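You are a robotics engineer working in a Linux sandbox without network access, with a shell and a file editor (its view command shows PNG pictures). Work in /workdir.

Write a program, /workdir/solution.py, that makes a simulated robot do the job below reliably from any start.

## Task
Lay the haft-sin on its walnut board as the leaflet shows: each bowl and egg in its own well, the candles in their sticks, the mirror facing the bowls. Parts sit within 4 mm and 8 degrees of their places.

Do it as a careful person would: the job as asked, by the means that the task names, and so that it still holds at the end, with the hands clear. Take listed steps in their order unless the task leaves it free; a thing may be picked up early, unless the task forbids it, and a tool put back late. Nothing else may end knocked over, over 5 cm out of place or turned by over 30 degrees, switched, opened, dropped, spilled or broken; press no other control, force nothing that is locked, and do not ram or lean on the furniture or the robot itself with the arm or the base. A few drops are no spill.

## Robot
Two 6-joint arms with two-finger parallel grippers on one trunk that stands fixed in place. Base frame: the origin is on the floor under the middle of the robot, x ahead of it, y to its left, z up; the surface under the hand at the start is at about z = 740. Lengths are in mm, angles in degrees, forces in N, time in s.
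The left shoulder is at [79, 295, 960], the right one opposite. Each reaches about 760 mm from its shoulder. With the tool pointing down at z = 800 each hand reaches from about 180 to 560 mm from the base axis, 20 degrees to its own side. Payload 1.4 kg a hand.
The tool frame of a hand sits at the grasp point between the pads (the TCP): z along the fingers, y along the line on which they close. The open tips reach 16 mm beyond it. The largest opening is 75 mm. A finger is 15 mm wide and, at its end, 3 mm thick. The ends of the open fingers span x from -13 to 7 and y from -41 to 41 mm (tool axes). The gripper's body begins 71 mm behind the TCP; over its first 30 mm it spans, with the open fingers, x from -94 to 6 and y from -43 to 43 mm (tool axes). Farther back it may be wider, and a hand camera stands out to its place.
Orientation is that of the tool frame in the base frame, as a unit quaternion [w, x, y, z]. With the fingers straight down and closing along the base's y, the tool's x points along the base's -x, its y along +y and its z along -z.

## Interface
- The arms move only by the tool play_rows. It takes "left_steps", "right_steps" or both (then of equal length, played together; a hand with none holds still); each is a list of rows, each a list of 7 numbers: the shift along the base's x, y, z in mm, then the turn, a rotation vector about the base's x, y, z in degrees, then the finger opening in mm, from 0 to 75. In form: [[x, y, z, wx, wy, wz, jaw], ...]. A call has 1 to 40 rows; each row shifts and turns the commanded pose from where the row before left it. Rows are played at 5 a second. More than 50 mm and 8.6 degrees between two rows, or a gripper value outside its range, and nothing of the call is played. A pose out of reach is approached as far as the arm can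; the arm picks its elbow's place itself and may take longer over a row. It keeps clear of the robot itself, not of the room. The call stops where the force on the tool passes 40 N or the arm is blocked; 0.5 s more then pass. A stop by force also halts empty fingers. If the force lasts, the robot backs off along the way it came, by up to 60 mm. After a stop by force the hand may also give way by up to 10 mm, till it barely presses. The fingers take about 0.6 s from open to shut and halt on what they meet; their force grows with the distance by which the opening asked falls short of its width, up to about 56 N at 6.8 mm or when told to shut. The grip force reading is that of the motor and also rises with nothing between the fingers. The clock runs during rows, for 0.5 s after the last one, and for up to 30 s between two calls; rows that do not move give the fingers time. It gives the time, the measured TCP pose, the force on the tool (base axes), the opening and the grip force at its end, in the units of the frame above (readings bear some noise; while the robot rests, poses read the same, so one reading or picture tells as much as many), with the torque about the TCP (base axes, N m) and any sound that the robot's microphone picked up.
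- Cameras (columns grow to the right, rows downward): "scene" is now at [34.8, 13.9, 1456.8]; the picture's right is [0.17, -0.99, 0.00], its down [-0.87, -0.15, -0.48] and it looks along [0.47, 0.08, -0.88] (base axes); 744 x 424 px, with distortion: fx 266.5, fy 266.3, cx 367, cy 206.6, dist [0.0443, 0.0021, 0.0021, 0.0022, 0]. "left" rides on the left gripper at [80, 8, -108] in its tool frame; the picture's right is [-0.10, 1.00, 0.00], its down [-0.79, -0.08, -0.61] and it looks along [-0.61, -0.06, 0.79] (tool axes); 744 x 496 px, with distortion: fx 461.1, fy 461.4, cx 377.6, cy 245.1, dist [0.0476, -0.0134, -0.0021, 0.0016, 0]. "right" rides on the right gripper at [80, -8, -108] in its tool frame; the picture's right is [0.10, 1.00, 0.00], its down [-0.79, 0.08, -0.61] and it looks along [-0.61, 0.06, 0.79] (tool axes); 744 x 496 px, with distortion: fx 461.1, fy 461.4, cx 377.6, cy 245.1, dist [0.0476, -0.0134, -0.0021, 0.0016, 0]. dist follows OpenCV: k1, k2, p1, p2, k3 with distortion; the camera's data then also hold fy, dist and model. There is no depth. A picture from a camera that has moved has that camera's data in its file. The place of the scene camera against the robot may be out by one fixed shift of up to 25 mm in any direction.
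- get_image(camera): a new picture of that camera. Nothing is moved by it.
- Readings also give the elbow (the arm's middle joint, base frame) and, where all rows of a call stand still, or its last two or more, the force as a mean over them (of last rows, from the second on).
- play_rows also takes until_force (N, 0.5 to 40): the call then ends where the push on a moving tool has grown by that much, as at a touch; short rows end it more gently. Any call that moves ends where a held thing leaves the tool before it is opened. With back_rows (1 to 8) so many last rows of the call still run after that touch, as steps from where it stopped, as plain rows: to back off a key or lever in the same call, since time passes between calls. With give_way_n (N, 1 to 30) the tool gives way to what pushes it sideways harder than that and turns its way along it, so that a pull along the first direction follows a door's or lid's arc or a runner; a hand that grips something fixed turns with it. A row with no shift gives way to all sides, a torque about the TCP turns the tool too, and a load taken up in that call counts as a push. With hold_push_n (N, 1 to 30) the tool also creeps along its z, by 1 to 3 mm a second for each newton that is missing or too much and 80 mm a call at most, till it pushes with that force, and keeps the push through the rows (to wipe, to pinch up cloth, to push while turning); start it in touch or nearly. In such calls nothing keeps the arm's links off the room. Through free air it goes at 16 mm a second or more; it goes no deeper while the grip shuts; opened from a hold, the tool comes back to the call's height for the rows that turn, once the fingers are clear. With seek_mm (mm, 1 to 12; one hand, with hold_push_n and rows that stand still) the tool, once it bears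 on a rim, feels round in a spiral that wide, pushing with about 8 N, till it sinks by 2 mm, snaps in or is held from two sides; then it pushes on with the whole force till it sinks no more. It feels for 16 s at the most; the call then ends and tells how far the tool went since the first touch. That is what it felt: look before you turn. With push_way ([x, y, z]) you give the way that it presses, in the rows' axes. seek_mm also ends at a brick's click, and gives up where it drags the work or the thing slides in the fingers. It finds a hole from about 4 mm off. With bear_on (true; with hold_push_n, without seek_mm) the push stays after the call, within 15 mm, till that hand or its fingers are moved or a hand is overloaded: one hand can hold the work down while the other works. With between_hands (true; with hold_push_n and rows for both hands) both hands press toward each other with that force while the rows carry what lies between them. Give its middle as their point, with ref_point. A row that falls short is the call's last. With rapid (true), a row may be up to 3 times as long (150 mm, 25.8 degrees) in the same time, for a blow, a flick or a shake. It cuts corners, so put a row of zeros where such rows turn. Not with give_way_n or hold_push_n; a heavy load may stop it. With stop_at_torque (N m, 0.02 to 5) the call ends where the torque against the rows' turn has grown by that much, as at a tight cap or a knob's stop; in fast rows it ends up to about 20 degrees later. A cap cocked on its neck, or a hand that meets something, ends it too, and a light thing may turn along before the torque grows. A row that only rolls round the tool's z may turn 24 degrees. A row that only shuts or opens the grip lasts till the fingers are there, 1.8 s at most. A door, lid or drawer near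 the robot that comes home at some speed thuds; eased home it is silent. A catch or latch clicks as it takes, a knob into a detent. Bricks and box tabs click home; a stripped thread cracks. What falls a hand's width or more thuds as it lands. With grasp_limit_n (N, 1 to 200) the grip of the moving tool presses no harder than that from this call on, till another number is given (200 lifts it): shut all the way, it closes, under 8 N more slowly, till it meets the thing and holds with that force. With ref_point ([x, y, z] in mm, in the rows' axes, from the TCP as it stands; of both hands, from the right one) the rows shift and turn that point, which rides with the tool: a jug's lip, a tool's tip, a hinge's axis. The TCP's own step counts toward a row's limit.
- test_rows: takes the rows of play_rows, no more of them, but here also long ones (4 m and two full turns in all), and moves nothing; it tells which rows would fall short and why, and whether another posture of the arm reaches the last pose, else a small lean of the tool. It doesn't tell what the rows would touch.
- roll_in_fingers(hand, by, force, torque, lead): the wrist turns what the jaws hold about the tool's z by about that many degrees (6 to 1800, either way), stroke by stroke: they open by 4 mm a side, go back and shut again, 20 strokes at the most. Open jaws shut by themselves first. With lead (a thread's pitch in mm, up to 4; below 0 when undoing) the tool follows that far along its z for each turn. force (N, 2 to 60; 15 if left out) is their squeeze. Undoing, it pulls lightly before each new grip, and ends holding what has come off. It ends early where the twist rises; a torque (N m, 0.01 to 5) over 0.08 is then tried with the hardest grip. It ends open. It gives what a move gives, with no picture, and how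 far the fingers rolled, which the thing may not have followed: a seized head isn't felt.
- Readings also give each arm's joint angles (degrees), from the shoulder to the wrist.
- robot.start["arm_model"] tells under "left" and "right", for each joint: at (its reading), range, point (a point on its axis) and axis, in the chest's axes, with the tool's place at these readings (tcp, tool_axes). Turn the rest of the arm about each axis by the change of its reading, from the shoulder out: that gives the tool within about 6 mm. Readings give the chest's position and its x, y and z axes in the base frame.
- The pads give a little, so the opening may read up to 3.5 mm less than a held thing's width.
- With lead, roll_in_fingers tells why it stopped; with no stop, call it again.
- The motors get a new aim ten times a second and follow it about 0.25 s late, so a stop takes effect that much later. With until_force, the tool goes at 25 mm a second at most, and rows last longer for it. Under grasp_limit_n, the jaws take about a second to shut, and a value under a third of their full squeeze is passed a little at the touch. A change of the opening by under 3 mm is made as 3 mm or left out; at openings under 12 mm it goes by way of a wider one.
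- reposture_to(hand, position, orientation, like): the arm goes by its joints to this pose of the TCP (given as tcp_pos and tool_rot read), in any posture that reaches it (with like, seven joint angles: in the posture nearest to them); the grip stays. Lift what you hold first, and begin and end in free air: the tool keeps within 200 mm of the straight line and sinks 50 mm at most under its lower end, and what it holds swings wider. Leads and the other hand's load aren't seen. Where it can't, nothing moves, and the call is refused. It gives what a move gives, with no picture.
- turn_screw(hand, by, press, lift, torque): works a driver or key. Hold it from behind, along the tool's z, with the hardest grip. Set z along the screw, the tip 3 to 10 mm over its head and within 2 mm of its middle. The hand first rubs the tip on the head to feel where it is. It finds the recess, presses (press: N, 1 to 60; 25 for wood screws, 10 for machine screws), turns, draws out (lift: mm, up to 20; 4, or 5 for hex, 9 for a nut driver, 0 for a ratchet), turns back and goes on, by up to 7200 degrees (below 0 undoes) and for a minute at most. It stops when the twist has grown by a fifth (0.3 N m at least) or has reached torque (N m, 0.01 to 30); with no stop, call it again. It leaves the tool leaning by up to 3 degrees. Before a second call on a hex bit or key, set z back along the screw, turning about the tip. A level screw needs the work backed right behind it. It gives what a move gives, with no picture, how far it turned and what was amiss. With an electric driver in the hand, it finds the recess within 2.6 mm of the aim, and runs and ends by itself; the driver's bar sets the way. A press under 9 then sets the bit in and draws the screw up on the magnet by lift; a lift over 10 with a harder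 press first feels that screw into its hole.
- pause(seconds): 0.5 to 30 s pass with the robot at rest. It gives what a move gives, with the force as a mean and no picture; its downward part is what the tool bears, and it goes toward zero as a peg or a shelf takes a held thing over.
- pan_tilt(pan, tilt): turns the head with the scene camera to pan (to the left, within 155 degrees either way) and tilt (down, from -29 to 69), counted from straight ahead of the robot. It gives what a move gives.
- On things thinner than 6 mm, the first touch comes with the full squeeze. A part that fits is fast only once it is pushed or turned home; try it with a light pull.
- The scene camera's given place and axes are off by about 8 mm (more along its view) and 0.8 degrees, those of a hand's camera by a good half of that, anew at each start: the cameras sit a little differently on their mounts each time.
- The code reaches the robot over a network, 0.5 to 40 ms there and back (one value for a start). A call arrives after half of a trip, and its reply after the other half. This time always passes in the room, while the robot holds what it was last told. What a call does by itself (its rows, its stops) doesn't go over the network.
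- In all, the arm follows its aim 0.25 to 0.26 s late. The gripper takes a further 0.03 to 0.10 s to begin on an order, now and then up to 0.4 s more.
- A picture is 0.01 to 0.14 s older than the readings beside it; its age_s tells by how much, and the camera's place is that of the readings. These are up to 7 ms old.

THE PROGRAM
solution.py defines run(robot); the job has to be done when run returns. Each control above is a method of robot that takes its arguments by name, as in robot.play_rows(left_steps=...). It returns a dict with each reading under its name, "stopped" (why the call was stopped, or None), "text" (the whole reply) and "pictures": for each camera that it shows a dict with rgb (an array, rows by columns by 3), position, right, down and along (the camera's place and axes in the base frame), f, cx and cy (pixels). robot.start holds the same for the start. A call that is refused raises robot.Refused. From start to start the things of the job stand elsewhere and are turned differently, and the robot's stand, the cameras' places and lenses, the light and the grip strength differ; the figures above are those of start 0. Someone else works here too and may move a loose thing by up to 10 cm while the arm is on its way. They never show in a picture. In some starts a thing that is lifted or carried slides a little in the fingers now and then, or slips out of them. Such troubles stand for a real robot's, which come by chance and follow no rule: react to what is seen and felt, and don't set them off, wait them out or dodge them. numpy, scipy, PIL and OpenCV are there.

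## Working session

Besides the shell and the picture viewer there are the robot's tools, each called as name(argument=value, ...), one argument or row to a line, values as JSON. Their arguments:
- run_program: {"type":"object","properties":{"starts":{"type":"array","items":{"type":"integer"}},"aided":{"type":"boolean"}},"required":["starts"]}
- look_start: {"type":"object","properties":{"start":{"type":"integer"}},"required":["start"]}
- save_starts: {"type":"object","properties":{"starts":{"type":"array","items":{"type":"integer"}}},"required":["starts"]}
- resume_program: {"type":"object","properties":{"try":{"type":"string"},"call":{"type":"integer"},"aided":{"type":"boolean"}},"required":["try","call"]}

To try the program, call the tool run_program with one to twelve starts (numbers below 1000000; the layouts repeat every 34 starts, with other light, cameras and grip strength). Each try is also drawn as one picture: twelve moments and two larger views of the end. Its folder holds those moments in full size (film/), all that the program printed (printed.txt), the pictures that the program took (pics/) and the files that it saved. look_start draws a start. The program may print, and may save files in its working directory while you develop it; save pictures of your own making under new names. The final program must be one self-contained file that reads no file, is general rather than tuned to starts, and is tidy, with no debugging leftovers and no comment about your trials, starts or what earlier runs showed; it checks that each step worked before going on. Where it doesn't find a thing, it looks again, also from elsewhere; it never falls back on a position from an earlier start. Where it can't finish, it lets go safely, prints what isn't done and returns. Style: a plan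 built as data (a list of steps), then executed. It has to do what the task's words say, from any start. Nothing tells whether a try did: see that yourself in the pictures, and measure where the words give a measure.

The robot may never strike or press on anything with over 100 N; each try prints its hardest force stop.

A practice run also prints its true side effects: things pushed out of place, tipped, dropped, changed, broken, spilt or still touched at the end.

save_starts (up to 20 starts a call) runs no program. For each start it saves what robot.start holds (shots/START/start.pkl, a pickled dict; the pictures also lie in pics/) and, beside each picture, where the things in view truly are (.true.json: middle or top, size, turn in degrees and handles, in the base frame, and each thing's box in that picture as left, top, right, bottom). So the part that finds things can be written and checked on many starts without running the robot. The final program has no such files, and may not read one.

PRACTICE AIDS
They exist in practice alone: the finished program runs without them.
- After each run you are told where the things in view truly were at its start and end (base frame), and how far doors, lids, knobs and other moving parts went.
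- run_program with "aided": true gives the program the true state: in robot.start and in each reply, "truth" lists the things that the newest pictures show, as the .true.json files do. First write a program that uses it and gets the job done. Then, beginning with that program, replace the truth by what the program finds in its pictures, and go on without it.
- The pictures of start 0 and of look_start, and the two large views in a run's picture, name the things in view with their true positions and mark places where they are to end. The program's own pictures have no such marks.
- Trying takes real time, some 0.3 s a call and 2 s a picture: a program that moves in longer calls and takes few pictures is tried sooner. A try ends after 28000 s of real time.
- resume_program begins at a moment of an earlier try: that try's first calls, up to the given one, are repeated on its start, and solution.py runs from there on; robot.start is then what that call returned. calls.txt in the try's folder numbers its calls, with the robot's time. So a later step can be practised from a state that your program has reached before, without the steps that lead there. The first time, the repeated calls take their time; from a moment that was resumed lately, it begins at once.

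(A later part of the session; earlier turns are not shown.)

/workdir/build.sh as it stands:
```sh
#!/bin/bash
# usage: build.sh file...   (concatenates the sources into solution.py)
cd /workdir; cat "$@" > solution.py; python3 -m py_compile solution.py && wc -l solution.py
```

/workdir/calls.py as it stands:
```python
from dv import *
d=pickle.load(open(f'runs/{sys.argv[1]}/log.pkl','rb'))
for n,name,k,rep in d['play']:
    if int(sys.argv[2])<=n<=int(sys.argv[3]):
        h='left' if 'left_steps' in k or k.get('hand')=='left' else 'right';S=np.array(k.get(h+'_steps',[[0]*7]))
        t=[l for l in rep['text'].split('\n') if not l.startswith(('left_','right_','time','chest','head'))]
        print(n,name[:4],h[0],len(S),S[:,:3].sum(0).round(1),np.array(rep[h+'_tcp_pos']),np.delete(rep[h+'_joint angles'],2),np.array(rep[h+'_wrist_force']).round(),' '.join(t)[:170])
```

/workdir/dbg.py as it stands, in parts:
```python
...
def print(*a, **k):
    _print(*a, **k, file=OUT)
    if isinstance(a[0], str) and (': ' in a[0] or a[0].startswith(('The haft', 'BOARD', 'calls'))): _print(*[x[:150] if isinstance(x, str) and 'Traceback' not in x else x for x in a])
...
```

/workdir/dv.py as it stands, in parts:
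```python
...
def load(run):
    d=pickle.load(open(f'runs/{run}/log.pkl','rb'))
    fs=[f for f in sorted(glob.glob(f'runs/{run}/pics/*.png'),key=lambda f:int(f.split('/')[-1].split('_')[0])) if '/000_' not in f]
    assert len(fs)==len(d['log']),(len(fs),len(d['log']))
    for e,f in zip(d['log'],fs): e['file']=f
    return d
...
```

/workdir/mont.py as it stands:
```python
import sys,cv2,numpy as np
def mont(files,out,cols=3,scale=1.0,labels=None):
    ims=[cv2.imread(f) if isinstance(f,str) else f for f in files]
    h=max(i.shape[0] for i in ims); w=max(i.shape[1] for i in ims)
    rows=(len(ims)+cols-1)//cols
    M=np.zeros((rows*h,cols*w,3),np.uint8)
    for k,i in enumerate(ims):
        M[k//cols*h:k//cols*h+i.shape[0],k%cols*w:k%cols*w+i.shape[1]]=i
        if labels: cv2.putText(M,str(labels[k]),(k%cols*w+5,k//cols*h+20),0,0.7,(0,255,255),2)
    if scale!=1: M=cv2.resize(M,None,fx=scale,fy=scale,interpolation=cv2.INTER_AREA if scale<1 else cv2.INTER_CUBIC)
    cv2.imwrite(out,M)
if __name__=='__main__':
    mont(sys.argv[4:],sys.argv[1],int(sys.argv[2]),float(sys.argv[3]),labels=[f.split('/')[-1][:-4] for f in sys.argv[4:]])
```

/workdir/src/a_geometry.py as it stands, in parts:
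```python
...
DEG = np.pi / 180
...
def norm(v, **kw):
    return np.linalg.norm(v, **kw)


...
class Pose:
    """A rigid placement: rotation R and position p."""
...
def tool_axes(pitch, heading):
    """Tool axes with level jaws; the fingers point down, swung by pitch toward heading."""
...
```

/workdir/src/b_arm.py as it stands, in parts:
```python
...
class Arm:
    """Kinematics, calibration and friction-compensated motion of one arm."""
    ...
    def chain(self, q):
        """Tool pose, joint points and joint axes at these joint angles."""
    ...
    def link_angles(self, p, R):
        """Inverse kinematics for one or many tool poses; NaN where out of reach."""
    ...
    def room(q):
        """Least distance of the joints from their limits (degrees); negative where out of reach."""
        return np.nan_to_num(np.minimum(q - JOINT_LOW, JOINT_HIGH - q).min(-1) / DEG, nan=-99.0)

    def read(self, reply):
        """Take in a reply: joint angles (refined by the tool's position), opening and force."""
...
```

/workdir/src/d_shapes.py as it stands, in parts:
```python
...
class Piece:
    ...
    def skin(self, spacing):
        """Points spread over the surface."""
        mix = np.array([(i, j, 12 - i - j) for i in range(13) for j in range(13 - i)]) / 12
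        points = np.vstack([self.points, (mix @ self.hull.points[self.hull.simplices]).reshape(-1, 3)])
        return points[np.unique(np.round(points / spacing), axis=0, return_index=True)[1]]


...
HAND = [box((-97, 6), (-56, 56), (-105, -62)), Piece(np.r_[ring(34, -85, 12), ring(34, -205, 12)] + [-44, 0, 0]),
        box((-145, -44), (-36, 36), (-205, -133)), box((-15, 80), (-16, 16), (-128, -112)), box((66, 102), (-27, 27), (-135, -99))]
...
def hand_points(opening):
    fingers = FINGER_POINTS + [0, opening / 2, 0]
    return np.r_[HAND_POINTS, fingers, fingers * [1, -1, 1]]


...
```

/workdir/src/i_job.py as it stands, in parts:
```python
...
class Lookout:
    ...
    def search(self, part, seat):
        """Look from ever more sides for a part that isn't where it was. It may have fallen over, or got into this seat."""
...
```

```bash
cd /workdir && export OMP_NUM_THREADS=1 && python3 calls.py 022_start198 606 622 | cut -c1-260; echo; python3 calls.py 022_start198 779 793 | cut -c1-260; echo; python3 calls.py 022_start198 396 412 | cut -c1-260
```

```text
606 repo l 1 [0 0 0] [262.8 346.8 917.6] [-15.  -30.8 142.9  40.1  85.6  -7.5] [ 1.  2. -0.] stops so far: 1
608 play l 14 [  20.7   -1.  -137.7] [265.1 345.1 915. ] [-13.5 -30.8 143.6  38.8  86.7  -7.3] [-1.  0.  2.] left hand out of reach, approached as far as the arm can: row 2 (row 2: the arm would meet the robot's body; short by 9.0 mm and 0.0 degrees) left join
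609 repo l 1 [0 0 0] [266.1 343.5 915.4] [-13.1 -30.8 143.5  38.7  86.7  -7.3] [ 0.  0. -1.] stops so far: 1
610 play l 40 [ -20.8   -7.9 -115.4] [266.6 343.9 909.8] [-13.2 -30.6 144.8  37.1  86.6  -7.4] [-0. -1.  2.] left hand out of reach, approached as far as the arm can: row 8 (row 8: the arm would meet the robot's body; short by 3.0 mm and 0.0 degrees) left join
611 play l 4 [-4.5 -1.3 -7.2] [266.9 343.7 909.5] [-13.1 -30.5 144.8  36.9  86.6  -7.3] [-0. -0.  3.] left joints allow a turn about the tool's z of: [120.0, 0.0] stops so far: 1
612 repo l 1 [0 0 0] [267.2 343.3 910. ] [-12.9 -30.5 144.8  37.   86.6  -7.3] [ 0.  0. -1.] stops so far: 1
613 play l 40 [ -21.3   -6.5 -112.2] [267.1 342.4 909.9] [-12.7 -30.5 144.8  36.9  86.6  -7.3] [-1.  1.  1.] left hand out of reach, approached as far as the arm can: row 7 (row 7: the arm would meet the robot's body; short by 3.0 mm and 0.0 degrees) left join
614 play l 3 [-2.9 -0.8 -4.7] [267.1 342.3 909.8] [-12.7 -30.5 144.8  36.9  86.6  -7.3] [-1.  1.  1.] left joints allow a turn about the tool's z of: [120.0, 0.0] stops so far: 1
615 repo l 1 [0 0 0] [267.2 342.2 910.2] [-12.7 -30.6 144.8  37.   86.6  -7.3] [ 0.  2. -0.] stops so far: 1
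616 play l 40 [ -21.4   -5.  -112.8] [267.1 342.2 910.2] [-12.7 -30.6 144.8  37.   86.6  -7.3] [2. 2. 0.] left hand out of reach, approached as far as the arm can: row 2 (row 2: the arm would meet the robot's body; short by 3.0 mm and 0.0 degrees) left joints 
617 play l 3 [-2.9 -0.7 -4.7] [267.1 342.1 910.2] [-12.7 -30.6 144.8  37.   86.6  -7.3] [1. 1. 0.] left hand out of reach, approached as far as the arm can: row 2 (row 2: the arm would meet the robot's body; short by 3.0 mm and 0.0 degrees) left joints allow a
618 repo l 1 [0 0 0] [267.2 342.1 910.3] [-12.7 -30.6 144.8  37.   86.6  -7.3] [ 1.  1. -1.] stops so far: 1
619 play l 40 [ -21.4   -4.9 -113.2] [267.2 342.1 910.3] [-12.6 -30.6 144.8  37.   86.6  -7.3] [2. 1. 0.] left hand out of reach, approached as far as the arm can: row 3 (row 3: the arm would meet the robot's body; short by 3.0 mm and 0.0 degrees) left joints 
620 play l 3 [-2.9 -0.7 -4.7] [267.2 342.1 910.3] [-12.6 -30.6 144.8  37.   86.6  -7.3] [ 2.  1. -0.] left hand out of reach, approached as far as the arm can: row 1 (row 1: the arm would meet the robot's body; short by 3.0 mm and 0.0 degrees) left joints allo
621 repo l 1 [0 0 0] [267.3 342.  910.4] [-12.6 -30.6 144.7  37.   86.6  -7.3] [ 1.  2. -0.] stops so far: 1
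622 play l 40 [ -21.5   -4.8 -113.3] [267.7 340.9 910.1] [-12.3 -30.6 144.8  36.9  86.7  -7.3] [ 0.  1. -0.] left hand out of reach, approached as far as the arm can: row 3 (row 3: the arm would meet the robot's body; short by 3.0 mm and 0.0 degrees) left join

779 play l 13 [-16.7 224.6 -33. ] [265.1 263.2 842.9] [  8.7 -10.5 146.2  28.7  87.8  -1.5] [-0.  0.  2.] left joints allow a turn about the tool's z of: [120.0, -120.0] stops so far: 1
781 play l 8 [ 13.7   0.4 -61.6] [277.5 261.1 785.3] [  8.9   4.3 149.9  10.5  88.1  -1.1] [-0.  0.  3.] left hand out of reach, approached as far as the arm can: row 6 (row 6: the arm would meet the robot's body; short by 3.0 mm and 0.0 degrees) left joints a
782 repo l 1 [0 0 0] [277.8 260.8 785.3] [  9.    4.1 150.1  10.3  88.1  -1.1] [ 2.  1. -1.] stops so far: 1
783 play l 7 [  2.2   1.1 -10.7] [279.1 259.6 784.5] [  9.4   4.2 150.5   9.2  88.4  -0.6] [0. 1. 1.] left joints allow a turn about the tool's z of: [100.0, 0.0] stops so far: 1
784 play l 5 [ 2.5  1.4 -6.3] [278.9 259.6 784.4] [  9.4   4.2 150.5   9.2  88.4  -0.6] [1. 1. 2.] left joints allow a turn about the tool's z of: [100.0, 0.0] stops so far: 1
785 play l 5 [ 2.3  0.9 -6.1] [278.8 259.6 784.3] [  9.5   4.2 150.5   9.2  88.5  -0.5] [2. 1. 1.] left joints allow a turn about the tool's z of: [100.0, 0.0] stops so far: 1
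786 play l 5 [ 1.9 -0.8 -5.8] [278.6 259.6 784.2] [  9.5   4.2 150.6   9.2  88.5  -0.5] [1. 1. 1.] left joints allow a turn about the tool's z of: [100.0, 0.0] stops so far: 1
787 play l 5 [ 2.4  2.2 -5.6] [278.3 259.5 784.1] [  9.5   4.2 150.6   9.2  88.5  -0.5] [1. 1. 1.] left joints allow a turn about the tool's z of: [100.0, 0.0] stops so far: 1
788 play l 5 [ 2.4  2.2 -5.3] [278.2 259.5 784. ] [  9.5   4.2 150.6   9.2  88.5  -0.5] [1. 0. 1.] left joints allow a turn about the tool's z of: [100.0, 0.0] stops so far: 1
789 play l 5 [ 2.3  2.2 -5.1] [278.5 259.7 784. ] [  9.4   4.2 150.6   9.   88.4  -0.5] [1. 1. 2.] left joints allow a turn about the tool's z of: [100.0, 0.0] stops so far: 1
790 play l 5 [ 1.7  1.9 -4.9] [278.4 259.7 783.9] [  9.4   4.3 150.7   9.   88.5  -0.5] [0. 0. 1.] left joints allow a turn about the tool's z of: [100.0, 0.0] stops so far: 1
791 play l 5 [ 1.7  2.  -4.6] [278.2 259.7 783.8] [  9.4   4.3 150.7   9.   88.5  -0.5] [1. 1. 1.] left joints allow a turn about the tool's z of: [100.0, 0.0] stops so far: 1
792 play l 5 [ 1.7  2.  -4.3] [278.1 259.8 783.7] [  9.4   4.3 150.7   9.   88.5  -0.5] [2. 0. 2.] left joints allow a turn about the tool's z of: [100.0, 0.0] stops so far: 1
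793 play l 9 [-17.2 -18.  114.3] [258.7 245.6 886.6] [ 13.5  -9.8 134.3  46.3  88.2   1.7] [ 1.  0. -2.] left joints allow a turn about the tool's z of: [130.0, -120.0] stops so far: 1

396 play r 15 [  60.2  146.5 -152.4] [ 241.9 -353.2  888.7] [-15.  -24.3 144.2  42.1  97.1  21.9] [-0. -1.  2.] right hand out of reach, approached as far as the arm can: row 11 (row 11: the arm would meet the robot's body; short by 6.0 mm and 0.0 degrees) rig
397 repo r 1 [0 0 0] [ 246.1 -354.4  888.6] [-15.  -24.3 144.4  40.8  97.1  21.9] [ 0. -1. -1.] 
399 play r 12 [  12.9   -9.9 -107.8] [ 246.  -354.6  888.4] [-15.1 -24.3 144.4  40.8  97.   21.9] [-0.  0.  0.] right hand out of reach, approached as far as the arm can: row 1 (row 1: the arm would meet the robot's body; short by 8.0 mm and 0.0 degrees) right
400 repo r 1 [0 0 0] [ 246.2 -354.5  888.6] [-15.1 -24.3 144.4  40.8  97.   21.9] [ 0.  1. -1.] 
401 play r 39 [-13.6  -8.8 -95.1] [ 238.5 -361.6  799.8] [-17.1 -12.5 161.   11.9 100.6  34.2] [1. 0. 1.] right joints allow a turn about the tool's z of: [30.0, 0.0]
402 play r 18 [ 21.2   1.6 -12.1] [ 238.4 -361.6  799.4] [-17.1 -12.4 161.1  11.8 100.6  34.5] [-0.  2.  1.] right joints allow a turn about the tool's z of: [30.0, 0.0]
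403 play r 18 [18.5 -2.8 -7.8] [ 238.2 -361.6  799.1] [-17.2 -12.3 161.1  11.8 100.6  34.5] [0. 1. 2.] right joints allow a turn about the tool's z of: [30.0, 0.0]
404 play r 18 [16.5 -1.7 -4.1] [ 237.8 -361.6  798.9] [-17.2 -12.3 161.2  11.7 100.7  34.5] [-0.  1.  2.] right joints allow a turn about the tool's z of: [30.0, 0.0]
405 play r 18 [14.7 -0.8 -0.2] [ 237.4 -361.6  798.6] [-17.2 -12.3 161.2  11.7 100.7  34.6] [-1.  0.  1.] right joints allow a turn about the tool's z of: [30.0, 0.0]
406 play r 18 [12.9 -0.1  3.9] [ 237.1 -361.6  798.4] [-17.2 -12.3 161.3  11.7 100.7  34.6] [-0.  0.  1.] right joints allow a turn about the tool's z of: [30.0, 0.0]
407 play r 18 [13.9 -0.   9.1] [ 239.5 -361.9  800. ] [-16.8 -12.9 161.5  11.2 101.   34.6] [ 2. -2. -1.] right joints allow a turn about the tool's z of: [40.0, -140.0]
408 play r 18 [21.  -2.6 15.9] [ 257.  -363.   812.7] [-13.5 -16.7 162.1   8.6 103.6  34.1] [ 3. -2. -0.] right joints allow a turn about the tool's z of: [50.0, 0.0]
409 play r 18 [-3.  -7.7 -9.8] [ 256.6 -362.8  812.5] [-13.5 -16.8 162.1   8.5 103.6  34.1] [ 3. -1. -0.] right joints allow a turn about the tool's z of: [50.0, 0.0]
410 play r 18 [-23.9   0.2 -33. ] [ 256.6 -362.9  812.3] [-13.5 -16.8 162.2   8.4 103.6  34. ] [ 2. -0. -0.] right joints allow a turn about the tool's z of: [50.0, 0.0]
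411 play r 15 [-61.9  17.2 114.7] [ 190.6 -349.1  920.2] [-27.4 -20.2 134.4  70.   97.7  62.5] [-1.  0. -2.] right joints allow a turn about the tool's z of: [50.0, -200.0]
412 play r 24 [-32.8   9.3  67.9] [ 169.8 -351.   938.7] [-37.  -17.7 130.4  79.7  95.   65. ] [ 2. -1.  1.] right hand out of reach, approached as far as the arm can: row 5 (row 5: joint 4 at its end (1 is at the shoulder); short by 14.0 mm and 6.0 degrees) r
```

View /workdir/start0/pics/000_scene.png

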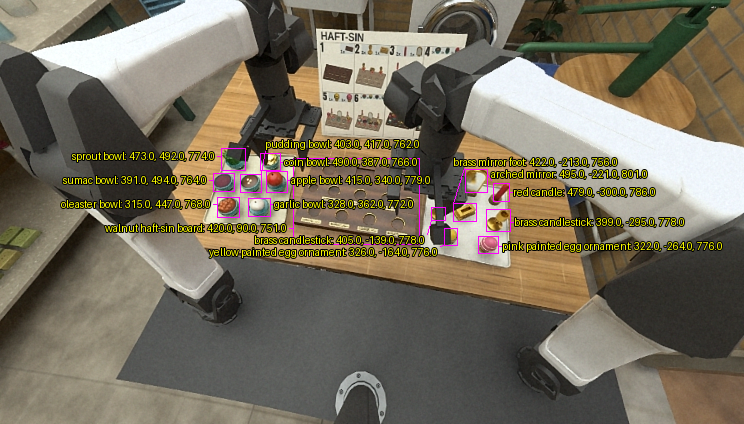

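```bash
cd /workdir && cp -r src src_bak5 && cat > probe.py <<'EOF'
import pickle
def run(robot):
    rng = np.random.default_rng(1)
    out = []
    for name, count in (("left", 520), ("right", 180)):
        arm = Arm(robot, name)
        start = arm.chain(arm.q)[0]
        n = 0
        while n < count:
            bearing = rng.uniform(-75, 70) * DEG * arm.side
            z, pitch, swing = rng.uniform(755, 1060) if n % 2 else rng.uniform(755, 900), rng.uniform(-15, 62) * DEG, rng.uniform(-70, 70) * DEG * rng.uniform(0.2, 1)
            way = np.array([np.cos(bearing), np.sin(bearing), 0])
            R = tool_axes(pitch, bearing + swing)
            poses = [Pose([*(arm.root + r * way)[:2], z], R) for r in np.arange(330, 105, -6.0)]
            qs = np.array([arm.link_angles(p.p, p.R) for p in poses])
            ok = arm.room(qs) > 1
            if not ok[0]:
                continue
            k = len(ok) if ok.all() else ok.argmin()
            if k < 10:
                continue
            n += 1
            poses, qs = poses[:k], qs[:k]
            rows = [[float(v) for v in np.r_[(b - a)[:3], (b - a)[3:] / DEG, 75]] for a, b in zip([start] + poses, poses)]
            try:
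                text = robot.test_rows(**{name + "_steps": rows})["text"]
            except robot.Refused as e:
                text = "REFUSED " + str(e)
            out.append((name, qs, text))
    pickle.dump(dict(out=out, start={k: v for k, v in robot.start.items() if k != 'pictures'} | {'pictures': {c: {a: b for a, b in p.items() if a != 'rgb'} for c, p in robot.start['pictures'].items()}}), open("probe.pkl", "wb"))
    for o in out[:3]:
        print(len(o[1]), o[2][:400])
EOF
./build.sh src/a_geometry.py src/b_arm.py probe.py
```

```text
442 solution.py
```

run_program(
  starts=[0],
  aided=true,
)

```text
start 0: the program ran to its end; ended at 7 s after 700 calls; force stops 0; side effects: none; picture: runs/023_start0/film.png
truly, at the start (base frame, mm): walnut haft-sin board middle [420.0, 90.0, 751.0], turned -90.0 degrees; garlic bowl middle [328.0, 362.0, 772.0], turned -81.0 degrees; sumac bowl middle [391.0, 494.0, 764.0], turned -81.0 degrees; coin bowl middle [490.0, 387.0, 766.0], turned -81.0 degrees; oleaster bowl middle [315.0, 447.0, 768.0], turned -81.0 degrees; apple bowl middle [415.0, 340.0, 779.0], turned -81.0 degrees; sprout bowl middle [473.0, 492.0, 774.0], turned -104.0 degrees; pudding bowl middle [403.0, 417.0, 762.0], turned -81.0 degrees; pink painted egg ornament middle [322.0, -264.0, 776.0], turned -92.0 degrees; brass candlestick middle [405.0, -139.0, 778.0], turned -92.0 degrees; red candle middle [485.0, -140.0, 786.0], turned -92.0 degrees; yellow painted egg ornament middle [326.0, -164.0, 776.0], turned -92.0 degrees; brass candlestick middle [399.0, -295.0, 778.0], turned -92.0 degrees; red candle middle [479.0, -300.0, 786.0], turned -92.0 degrees; brass mirror foot middle [422.0, -213.0, 756.0], turned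 -56.0 degrees; arched mirror middle [495.0, -221.0, 801.0], turned -92.0 degrees
truly, at the end (base frame, mm): walnut haft-sin board middle [420.0, 90.0, 751.0], turned -90.0 degrees; garlic bowl middle [328.0, 362.0, 772.0], turned -81.0 degrees; sumac bowl middle [391.0, 494.0, 764.0], turned -81.0 degrees; coin bowl middle [490.0, 387.0, 766.0], turned -81.0 degrees; oleaster bowl middle [315.0, 447.0, 768.0], turned -81.0 degrees; apple bowl middle [415.0, 340.0, 779.0], turned -81.0 degrees; sprout bowl middle [473.0, 492.0, 774.0], turned -104.0 degrees; pudding bowl middle [403.0, 417.0, 762.0], turned -81.0 degrees; pink painted egg ornament middle [322.0, -264.0, 776.0], turned -92.0 degrees; brass candlestick middle [405.0, -139.0, 778.0], turned -92.0 degrees; red candle middle [485.0, -140.0, 786.0], turned -92.0 degrees; yellow painted egg ornament middle [326.0, -164.0, 776.0], turned -92.0 degrees; brass candlestick middle [399.0, -295.0, 778.0], turned -92.0 degrees; red candle middle [479.0, -300.0, 786.0], turned -92.0 degrees; brass mirror foot middle [422.0, -213.0, 756.0], turned -56.0 degrees; arched mirror middle [495.0, -221.0, 801.0], turned -92.0 degrees
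38 left hand would fall short: row 36, 37, 38 (row 36: the arm would meet the robot's body; short by 6.0 mm and 0.0 degrees; no clear posture reaches the last pose from here; it does with the tool turned by [-7.0, 13.0, 0.0] degrees about the base axes)
38 every row is in reach
38 left hand would fall short: row 26, 27, 28, 29, 30, 31, 32, 33, 34, 35, 36, 37, 38 (row 26: the arm would meet the robot's body; short by 4.0 mm and 0.0 degrees; no clear posture reaches the last pose from here)
```

```bash
cd /workdir && export OMP_NUM_THREADS=1 && cat > probefit.py <<'EOF'
from dv import *
import re
from scipy.optimize import least_squares
d=pickle.load(open('runs/023_start0/probe.pkl','rb'))
class Rb: start=d['start']
A={h:Arm(Rb,h) for h in('left','right')}
print(A['left'].root,Counter(re.sub(r'[\d.]+','',t[t.find('(row'):].split(';')[0]) for _,_,t in d['out']))
B=[];F=[]
for h,qs,t in d['out']:
    m=re.search(r'\(row (\d+): the arm would meet the robot.s body; short by ([\d.]+)',t)
    a=A[h]
    if m:
        k=int(m[1])-1
        if k==0: continue
        f=min(float(m[2])/6,1.5);B.append((h,qs[k]+(qs[k-1]-qs[k])*f))
    elif 'every row' in t: F.append((h,qs[-1]))
pickle.dump((B,F),open('probeBF.pkl','wb'));print(len(B),len(F))
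def cam(h,q):
    a=A[h];T=a.chain(q)[0];c=T([84,-8*a.side*-1,-117])-a.root;return np.hypot(*c[:2]),c[2]+960,np.arctan2(c[1]*a.side,c[0])/DEG,np.arccos(-T.R[2,2])/DEG
im=np.full((900,1300,3),255,np.uint8)
for S,r in((B,3),(F,1)):
  for h,q in S:
    rr,z,b,p=cam(h,q);col=tuple(int(x) for x in cv2.applyColorMap(np.uint8([[np.clip((b+90)/180*255,0,255)]]),cv2.COLORMAP_JET)[0,0])
    cv2.circle(im,(int(rr*3),int((1200-z)*2)),r,col if r>1 else (0,0,0),-1)
    cv2.circle(im,(int(900+rr*np.cos(b*DEG)*2),int(450-rr*np.sin(b*DEG)*2)),r,tuple(int(x) for x in cv2.applyColorMap(np.uint8([[np.clip((z-780)/400*255,0,255)]]),cv2.COLORMAP_JET)[0,0]) if r>1 else (0,0,0),-1)
for z in range(800,1200,50): cv2.putText(im,str(z),(0,(1200-z)*2),0,.5,(0,0,0))
for r in range(0,220,20): cv2.putText(im,str(r),(r*3,890),0,.5,(0,0,0))
cv2.imwrite('v/m.png',im)
EOF
python3 probefit.py
```

```text
[ 60. 300. 960.] Counter({"(row : the arm would meet the robot's body": 536, 'h': 110, '(row : the arm would meet the other arm': 54})
498 110
```

View /workdir/v/m.png

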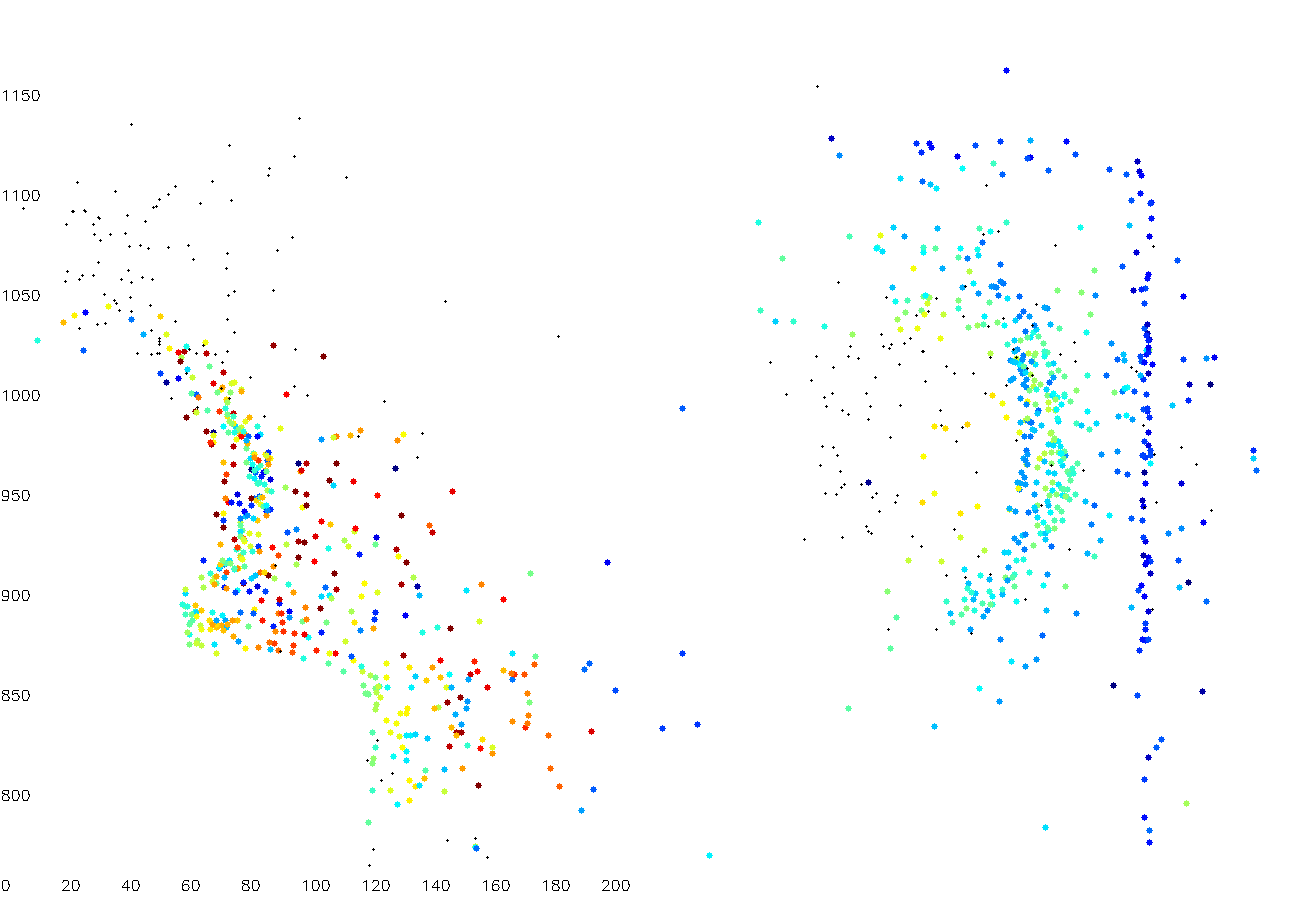

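```bash
cd /workdir && export OMP_NUM_THREADS=1 && cat > probefit2.py <<'EOF'
from dv import *
from scipy.optimize import least_squares
d=pickle.load(open('runs/023_start0/probe.pkl','rb'))
class Rb: start=d['start']
A={h:Arm(Rb,h) for h in('left','right')}
B,F=pickle.load(open('probeBF.pkl','rb'))
HP=np.vstack([p.skin(14) for p in HAND]+[hand_points(75)])
def pts(h,q):
    P=A[h].chain(q)[0](HP)-A[h].root;P[:,1]*=A[h].side;return P
B=[(h,q) for h,q in B if np.hypot(*(A[h].chain(q)[0].p-A[h].root)[:2])<322]
PB=np.array([pts(*b) for b in B]);PF=np.array([pts(*b) for b in F])
def parts(w,P):
    x,y,z=np.moveaxis(P,-1,0)
    def bx(*d): d=np.array(d);return np.linalg.norm(np.maximum(d,0),axis=0)+np.minimum(d.max(0),0)
    return np.array([bx(x-w[0],z-w[1],y-w[2]).min(-1)-w[3],bx(np.hypot(x-w[4],y)-w[5],z-w[6]).min(-1)-w[7]])
w=np.array([100,-100,130,5,5,50,50,10.])
r=least_squares(lambda w:parts(w,PB).min(0),w,loss='cauchy',f_scale=4,diff_step=1e-2);w=r.x
D=parts(w,PB);print(w,len(B))
for k in(0,1): print(k,(D.argmin(0)==k).sum(),np.percentile(D.min(0)[D.argmin(0)==k],[0,2,10,50,90,98,100]))
print('free',np.percentile(parts(w,PF).min(0),[0,2,10,50]))
np.set_printoptions(precision=0)
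for i in np.argsort(-D.min(0))[:22]: print(B[i][0],B[i][1]/DEG,A[B[i][0]].chain(B[i][1])[0].p,D[:,i])
EOF
python3 probefit2.py
```

```text
[ 136.26  -70.91  170.25  -34.51   10.66  203.32  210.22 -162.22] 495
0 240 [-26.94 -21.34 -10.4   -0.51   5.42   9.86  17.8 ]
1 255 [-32.84 -21.56 -14.64  -0.36  11.98  14.75  20.5 ]
free [-19.32 -14.19  -5.22  23.25]
right [ -9. -24. 135.  69.  90.   0.] [ 180. -319.  931.] [59. 20.]
left [ 65. -41. 148.  42. 112.  31.] [177. 145. 924.] [53. 20.]
right [-31.  -5. 143.  39.  90.   1.] [ 215. -392.  841.] [22. 19.]
right [ 28. -36. 161.  35. 111.  45.] [ 210. -257.  845.] [18. 22.]
left [ 38. -15. 157.  19. 102.  31.] [215. 192. 816.] [16. 28.]
right [ 26.  -4. 141.  43.  90.   2.] [ 211. -224.  843.] [25. 16.]
left [ 63. -46. 150.  31. 110.  19.] [198. 124. 945.] [77. 15.]
left [ 25.  -6. 140.  44.  90.   1.] [214. 228. 852.] [28. 15.]
right [-90. -38. 150.  62.  53. -79.] [ 127. -425.  901.] [31. 15.]
left [  4. -20. 136.  68.  91. -10.] [178. 302. 919.] [47. 15.]
left [ 30. -35. 135.  68.  93.  12.] [170. 235. 947.] [75. 15.]
left [ 26. -24. 135.  67.  90.  11.] [173. 238. 926.] [54. 14.]
left [ 53. -54. 156.  27. 120.  22.] [242. 175. 954.] [66. 14.]
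left [ 25. -25. 149.  38. 100.  27.] [231. 230. 872.] [55. 14.]
right [-33. -12. 141.  43.  90.  -2.] [ 212. -400.  866.] [22. 14.]
left [ 19.   2. 139.  47.  90.  -2.] [204. 253. 839.] [21. 14.]
right [ 61. -27. 145.  35.  96.  12.] [ 171. -118.  897.] [25. 13.]
right [ -8. -29. 146.  61.  88. -38.] [ 169. -336.  891.] [19. 13.]
left [ 61. -39. 149.  30.  95.   6.] [179. 107. 928.] [57. 13.]
left [-42. -35. 135.  67.  92.   8.] [158. 388. 947.] [75. 13.]
left [ 30. -35. 151.  37. 106.  29.] [237. 229. 890.] [63. 13.]
left [ 51. -53. 151.  55. 143.  58.] [229. 269. 952.] [65. 13.]
```

```bash
cd /workdir && export OMP_NUM_THREADS=1 && cat > probefit3.py <<'EOF'
from dv import *
from scipy.optimize import least_squares
d=pickle.load(open('runs/023_start0/probe.pkl','rb'))
class Rb: start=d['start']
A={h:Arm(Rb,h) for h in('left','right')}
print({h:a.camera_design.p for h,a in A.items()})
B,F=pickle.load(open('probeBF.pkl','rb'))
B=[(h,q) for h,q in B if np.hypot(*(A[h].chain(q)[0].p-A[h].root)[:2])<322]
def fr(h,q):
    T=A[h].chain(q)[0];M=np.diag([1,A[h].side,1]);return M@(T.p-A[h].root),M@T.R@M
def pack(S): return np.array([fr(*b)[0] for b in S]),np.array([fr(*b)[1] for b in S])
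PB,PF=pack(B),pack(F)
def bx(*d): d=np.array(d);return np.linalg.norm(np.maximum(d,0),axis=0)+np.minimum(d.max(0),0)
def parts(w,P):
    S=w[6:].reshape(-1,4);X=P[0][:,None]+np.einsum('nij,kj->nki',P[1],S[:,:3]);x,y,z=np.moveaxis(X,-1,0)
    return np.array([bx(x-w[0],z-w[1],y-w[2]),bx(np.hypot(x-w[3],y)-w[4],z-w[5])])-S[:,3]
S0=[[84,25,-117,22],[84,-10,-117,22],[-44,0,-150,40],[0,35,0,10],[0,-35,0,10],[-20,30,-80,30],[-20,-30,-80,30]]
w0=np.r_[100,-105,130,5,50,55,np.ravel(S0)].astype(float)
w=w0
for fs in(10,4,2):
    w=least_squares(lambda w:np.r_[parts(w,PB).min((0,2)),np.minimum(parts(w,PF).min((0,2)),0),.06*(w-w0)],w,loss='cauchy',f_scale=fs).x
D=parts(w,PB);np.set_printoptions(precision=0);print(w[:6],w[6:].reshape(-1,4));m=D.min((0,2))
for k in(0,1):
  for s in range(D.shape[2]):
    c=D[k,:,s]==m
    if c.any(): print(k,s,c.sum(),np.percentile(m[c],[0,2,10,50,90,98,100]))
print('free',np.percentile(parts(w,PF).min((0,2)),[0,2,10,50]))
for i in np.argsort(-m)[:12]: print(B[i][0],B[i][1]/DEG,A[B[i][0]].chain(B[i][1])[0].p,D[:,i].min(1))
EOF
python3 probefit3.py
```

```text
{'left': array([  80.91,    7.57, -108.49]), 'right': array([  79.84,   -6.93, -107.4 ])}
[  98. -105.  128.    1.   53.   43.] [[ 104.   -0. -124.    5.]
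 [  85.   11. -120.   22.]
 [ -52.    9. -153.   27.]
 [ -16.   33.   -7.   32.]
 [ -12.  -35.  -19.   31.]
 [  -2.   55.  -54.   18.]
 [   1.  -53.  -57.   18.]]
0 0 38 [-2. -1. -1.  0.  2.  3.  4.]
0 1 71 [-17.  -6.  -3.  -0.   2.  10.  19.]
0 3 36 [-13.  -9.  -3.  -0.   4.   7.   7.]
0 4 36 [-12.  -8.  -5.   0.   4.   6.   6.]
0 5 26 [-2. -2. -2. -0.  3.  4.  4.]
0 6 38 [-5. -4. -1. -0.  4. 11. 16.]
1 0 82 [-16. -15.  -9.  -1.   7.   9.  12.]
1 1 147 [-19. -17. -13.   0.  10.  20.  25.]
1 5 3 [-4. -3. -2.  3.  7.  8.  8.]
1 6 18 [-7. -6. -3.  2.  7.  7.  7.]
free [-15. -11.  -2.  21.]
right [ -9. -24. 135.  69.  90.   0.] [ 180. -319.  931.] [57. 25.]
left [ 30. -35. 135.  68.  93.  12.] [170. 235. 947.] [76. 22.]
left [-42. -35. 135.  67.  92.   8.] [158. 388. 947.] [70. 21.]
left [  4. -20. 136.  68.  91. -10.] [178. 302. 919.] [51. 20.]
left [ 26. -24. 135.  67.  90.  11.] [173. 238. 926.] [56. 19.]
left [-33. -34. 163.  18.  72. -25.] [244. 381. 851.] [19. 19.]
left [-64. -41. 136.  65.  94.  10.] [118. 425. 959.] [85. 16.]
left [ 38. -15. 157.  19. 102.  31.] [215. 192. 816.] [16. 17.]
right [-30. -52. 151.  28.  83.  -5.] [ 266. -402.  965.] [92. 12.]
left [ 11. -10. 137.  65.  92. -12.] [174. 295. 896.] [30. 11.]
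left [ 10. -23. 136.  64.  90.  -8.] [197. 281. 921.] [64. 11.]
left [ 29. -23. 135.  63.  91.   7.] [182. 229. 923.] [59. 11.]
```

```bash
cd /workdir && export OMP_NUM_THREADS=1 && cat > probefit4.py <<'EOF'
exec(open('probefit3.py').read().split('def bx')[0])
def pk(S): return (*pack(S),np.array([q for _,q in S]))
PB,PF=pk(B),pk(F)
def bx(*d): d=np.array(d);return np.linalg.norm(np.maximum(d,0),axis=0)+np.minimum(d.max(0),0)
def parts(w,P):
    S=w[10:].reshape(-1,4);X=P[0][:,None]+np.einsum('nij,kj->nki',P[1],S[:,:3]);x,y,z=np.moveaxis(X,-1,0)
    a=-P[2][:,:1];u,v=x*np.cos(a)+y*np.sin(a),-x*np.sin(a)+y*np.cos(a)
    return np.array([bx(x-w[0],z-w[1],y-w[2]),bx(np.hypot(x,y)-w[3],z-w[4]),bx(np.hypot(u-w[5],z-w[6])-w[7],np.abs(v)-w[8])-w[9]])-S[:,3]
S0=[[104,0,-124,5],[85,11,-120,22],[-16,33,-7,32],[-12,-35,-19,31],[-2,55,-54,18],[1,-53,-57,18]]
w0=np.r_[98,-105,128,40,-30,20,0,35,35,5,np.ravel(S0)].astype(float)
w=w0
for fs in(10,4,2):
    w=least_squares(lambda w:np.r_[parts(w,PB).min((0,2)),np.minimum(parts(w,PF).min((0,2)),0),.06*(w-w0)],w,loss='cauchy',f_scale=fs).x
D=parts(w,PB);np.set_printoptions(precision=0);print(w[:10],w[10:].reshape(-1,4));m=D.min((0,2))
for k in range(3):
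  for s in range(D.shape[2]):
    c=D[k,:,s]==m
    if c.any(): print(k,s,c.sum(),np.percentile(m[c],[0,2,10,50,90,98,100]))
print('free',np.percentile(parts(w,PF).min((0,2)),[0,2,10,50]))
for i in np.argsort(-m)[:12]: print(B[i][0],B[i][1]/DEG,A[B[i][0]].chain(B[i][1])[0].p,D[:,i].min(1))
EOF
python3 probefit4.py
```

```text
{'left': array([  80.91,    7.57, -108.49]), 'right': array([  79.84,   -6.93, -107.4 ])}
[  98. -102.  128.   40.  -30.   -3.    2.   47.    8.   20.] [[ 113.   -7. -132.   -9.]
 [  83.    9. -122.   22.]
 [ -16.   33.   -6.   31.]
 [ -14.  -35.  -23.   31.]
 [  -6.   51.  -59.   22.]
 [  -3.  -49.  -60.   22.]]
0 0 19 [-2. -2. -1.  0.  1.  2.  2.]
0 1 98 [-17.  -5.  -3.   0.   3.  11.  18.]
0 2 43 [-12.  -8.  -3.  -0.   4.   9.  19.]
0 3 37 [-11.  -8.  -4.   0.   5.  10.  12.]
0 4 28 [-3. -3. -2. -0.  2.  4.  6.]
0 5 43 [-4. -3. -2.  0.  3. 10. 15.]
1 0 5 [-0. -0. -0.  1.  9. 10. 11.]
1 1 20 [-4. -4. -2. -0.  8.  9. 10.]
2 0 9 [-4. -4. -3. -0.  1.  1.  1.]
2 1 169 [-17.  -9.  -3.   0.   6.  13.  17.]
2 4 5 [0. 0. 1. 1. 3. 4. 4.]
2 5 19 [-5. -5. -4.  0.  6. 11. 13.]
free [-8. -6. -1. 17.]
right [ 28. -36. 161.  35. 111.  45.] [ 210. -257.  845.] [19. 22. 21.]
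left [-33. -34. 163.  18.  72. -25.] [244. 381. 851.] [18. 31. 29.]
left [ 38. -38. 164.  14. 107.  19.] [250. 198. 865.] [18. 19. 17.]
left [ 38. -15. 157.  19. 102.  31.] [215. 192. 816.] [15. 33. 29.]
left [ 11. -10. 137.  65.  92. -12.] [174. 295. 896.] [29. 54. 15.]
left [  4. -20. 136.  68.  91. -10.] [178. 302. 919.] [49. 59. 14.]
right [-15. -56. 168.  25.  63. -26.] [ 249. -289.  877.] [14. 15. 18.]
right [ 38. -52. 167.  16. 114.  20.] [ 256. -215.  890.] [18. 14. 14.]
left [-32. -52. 158.  50.  69. -39.] [186. 341. 879.] [21. 16. 13.]
left [-55.   3. 151.  18.  90.  -2.] [167. 451. 785.] [12. 24. 24.]
left [ -4. -39. 166.  26. 113.  38.] [220. 353. 839.] [11. 12. 19.]
left [ 28. -48. 156.  47.  71. -34.] [174. 206. 887.] [25. 18. 11.]
```

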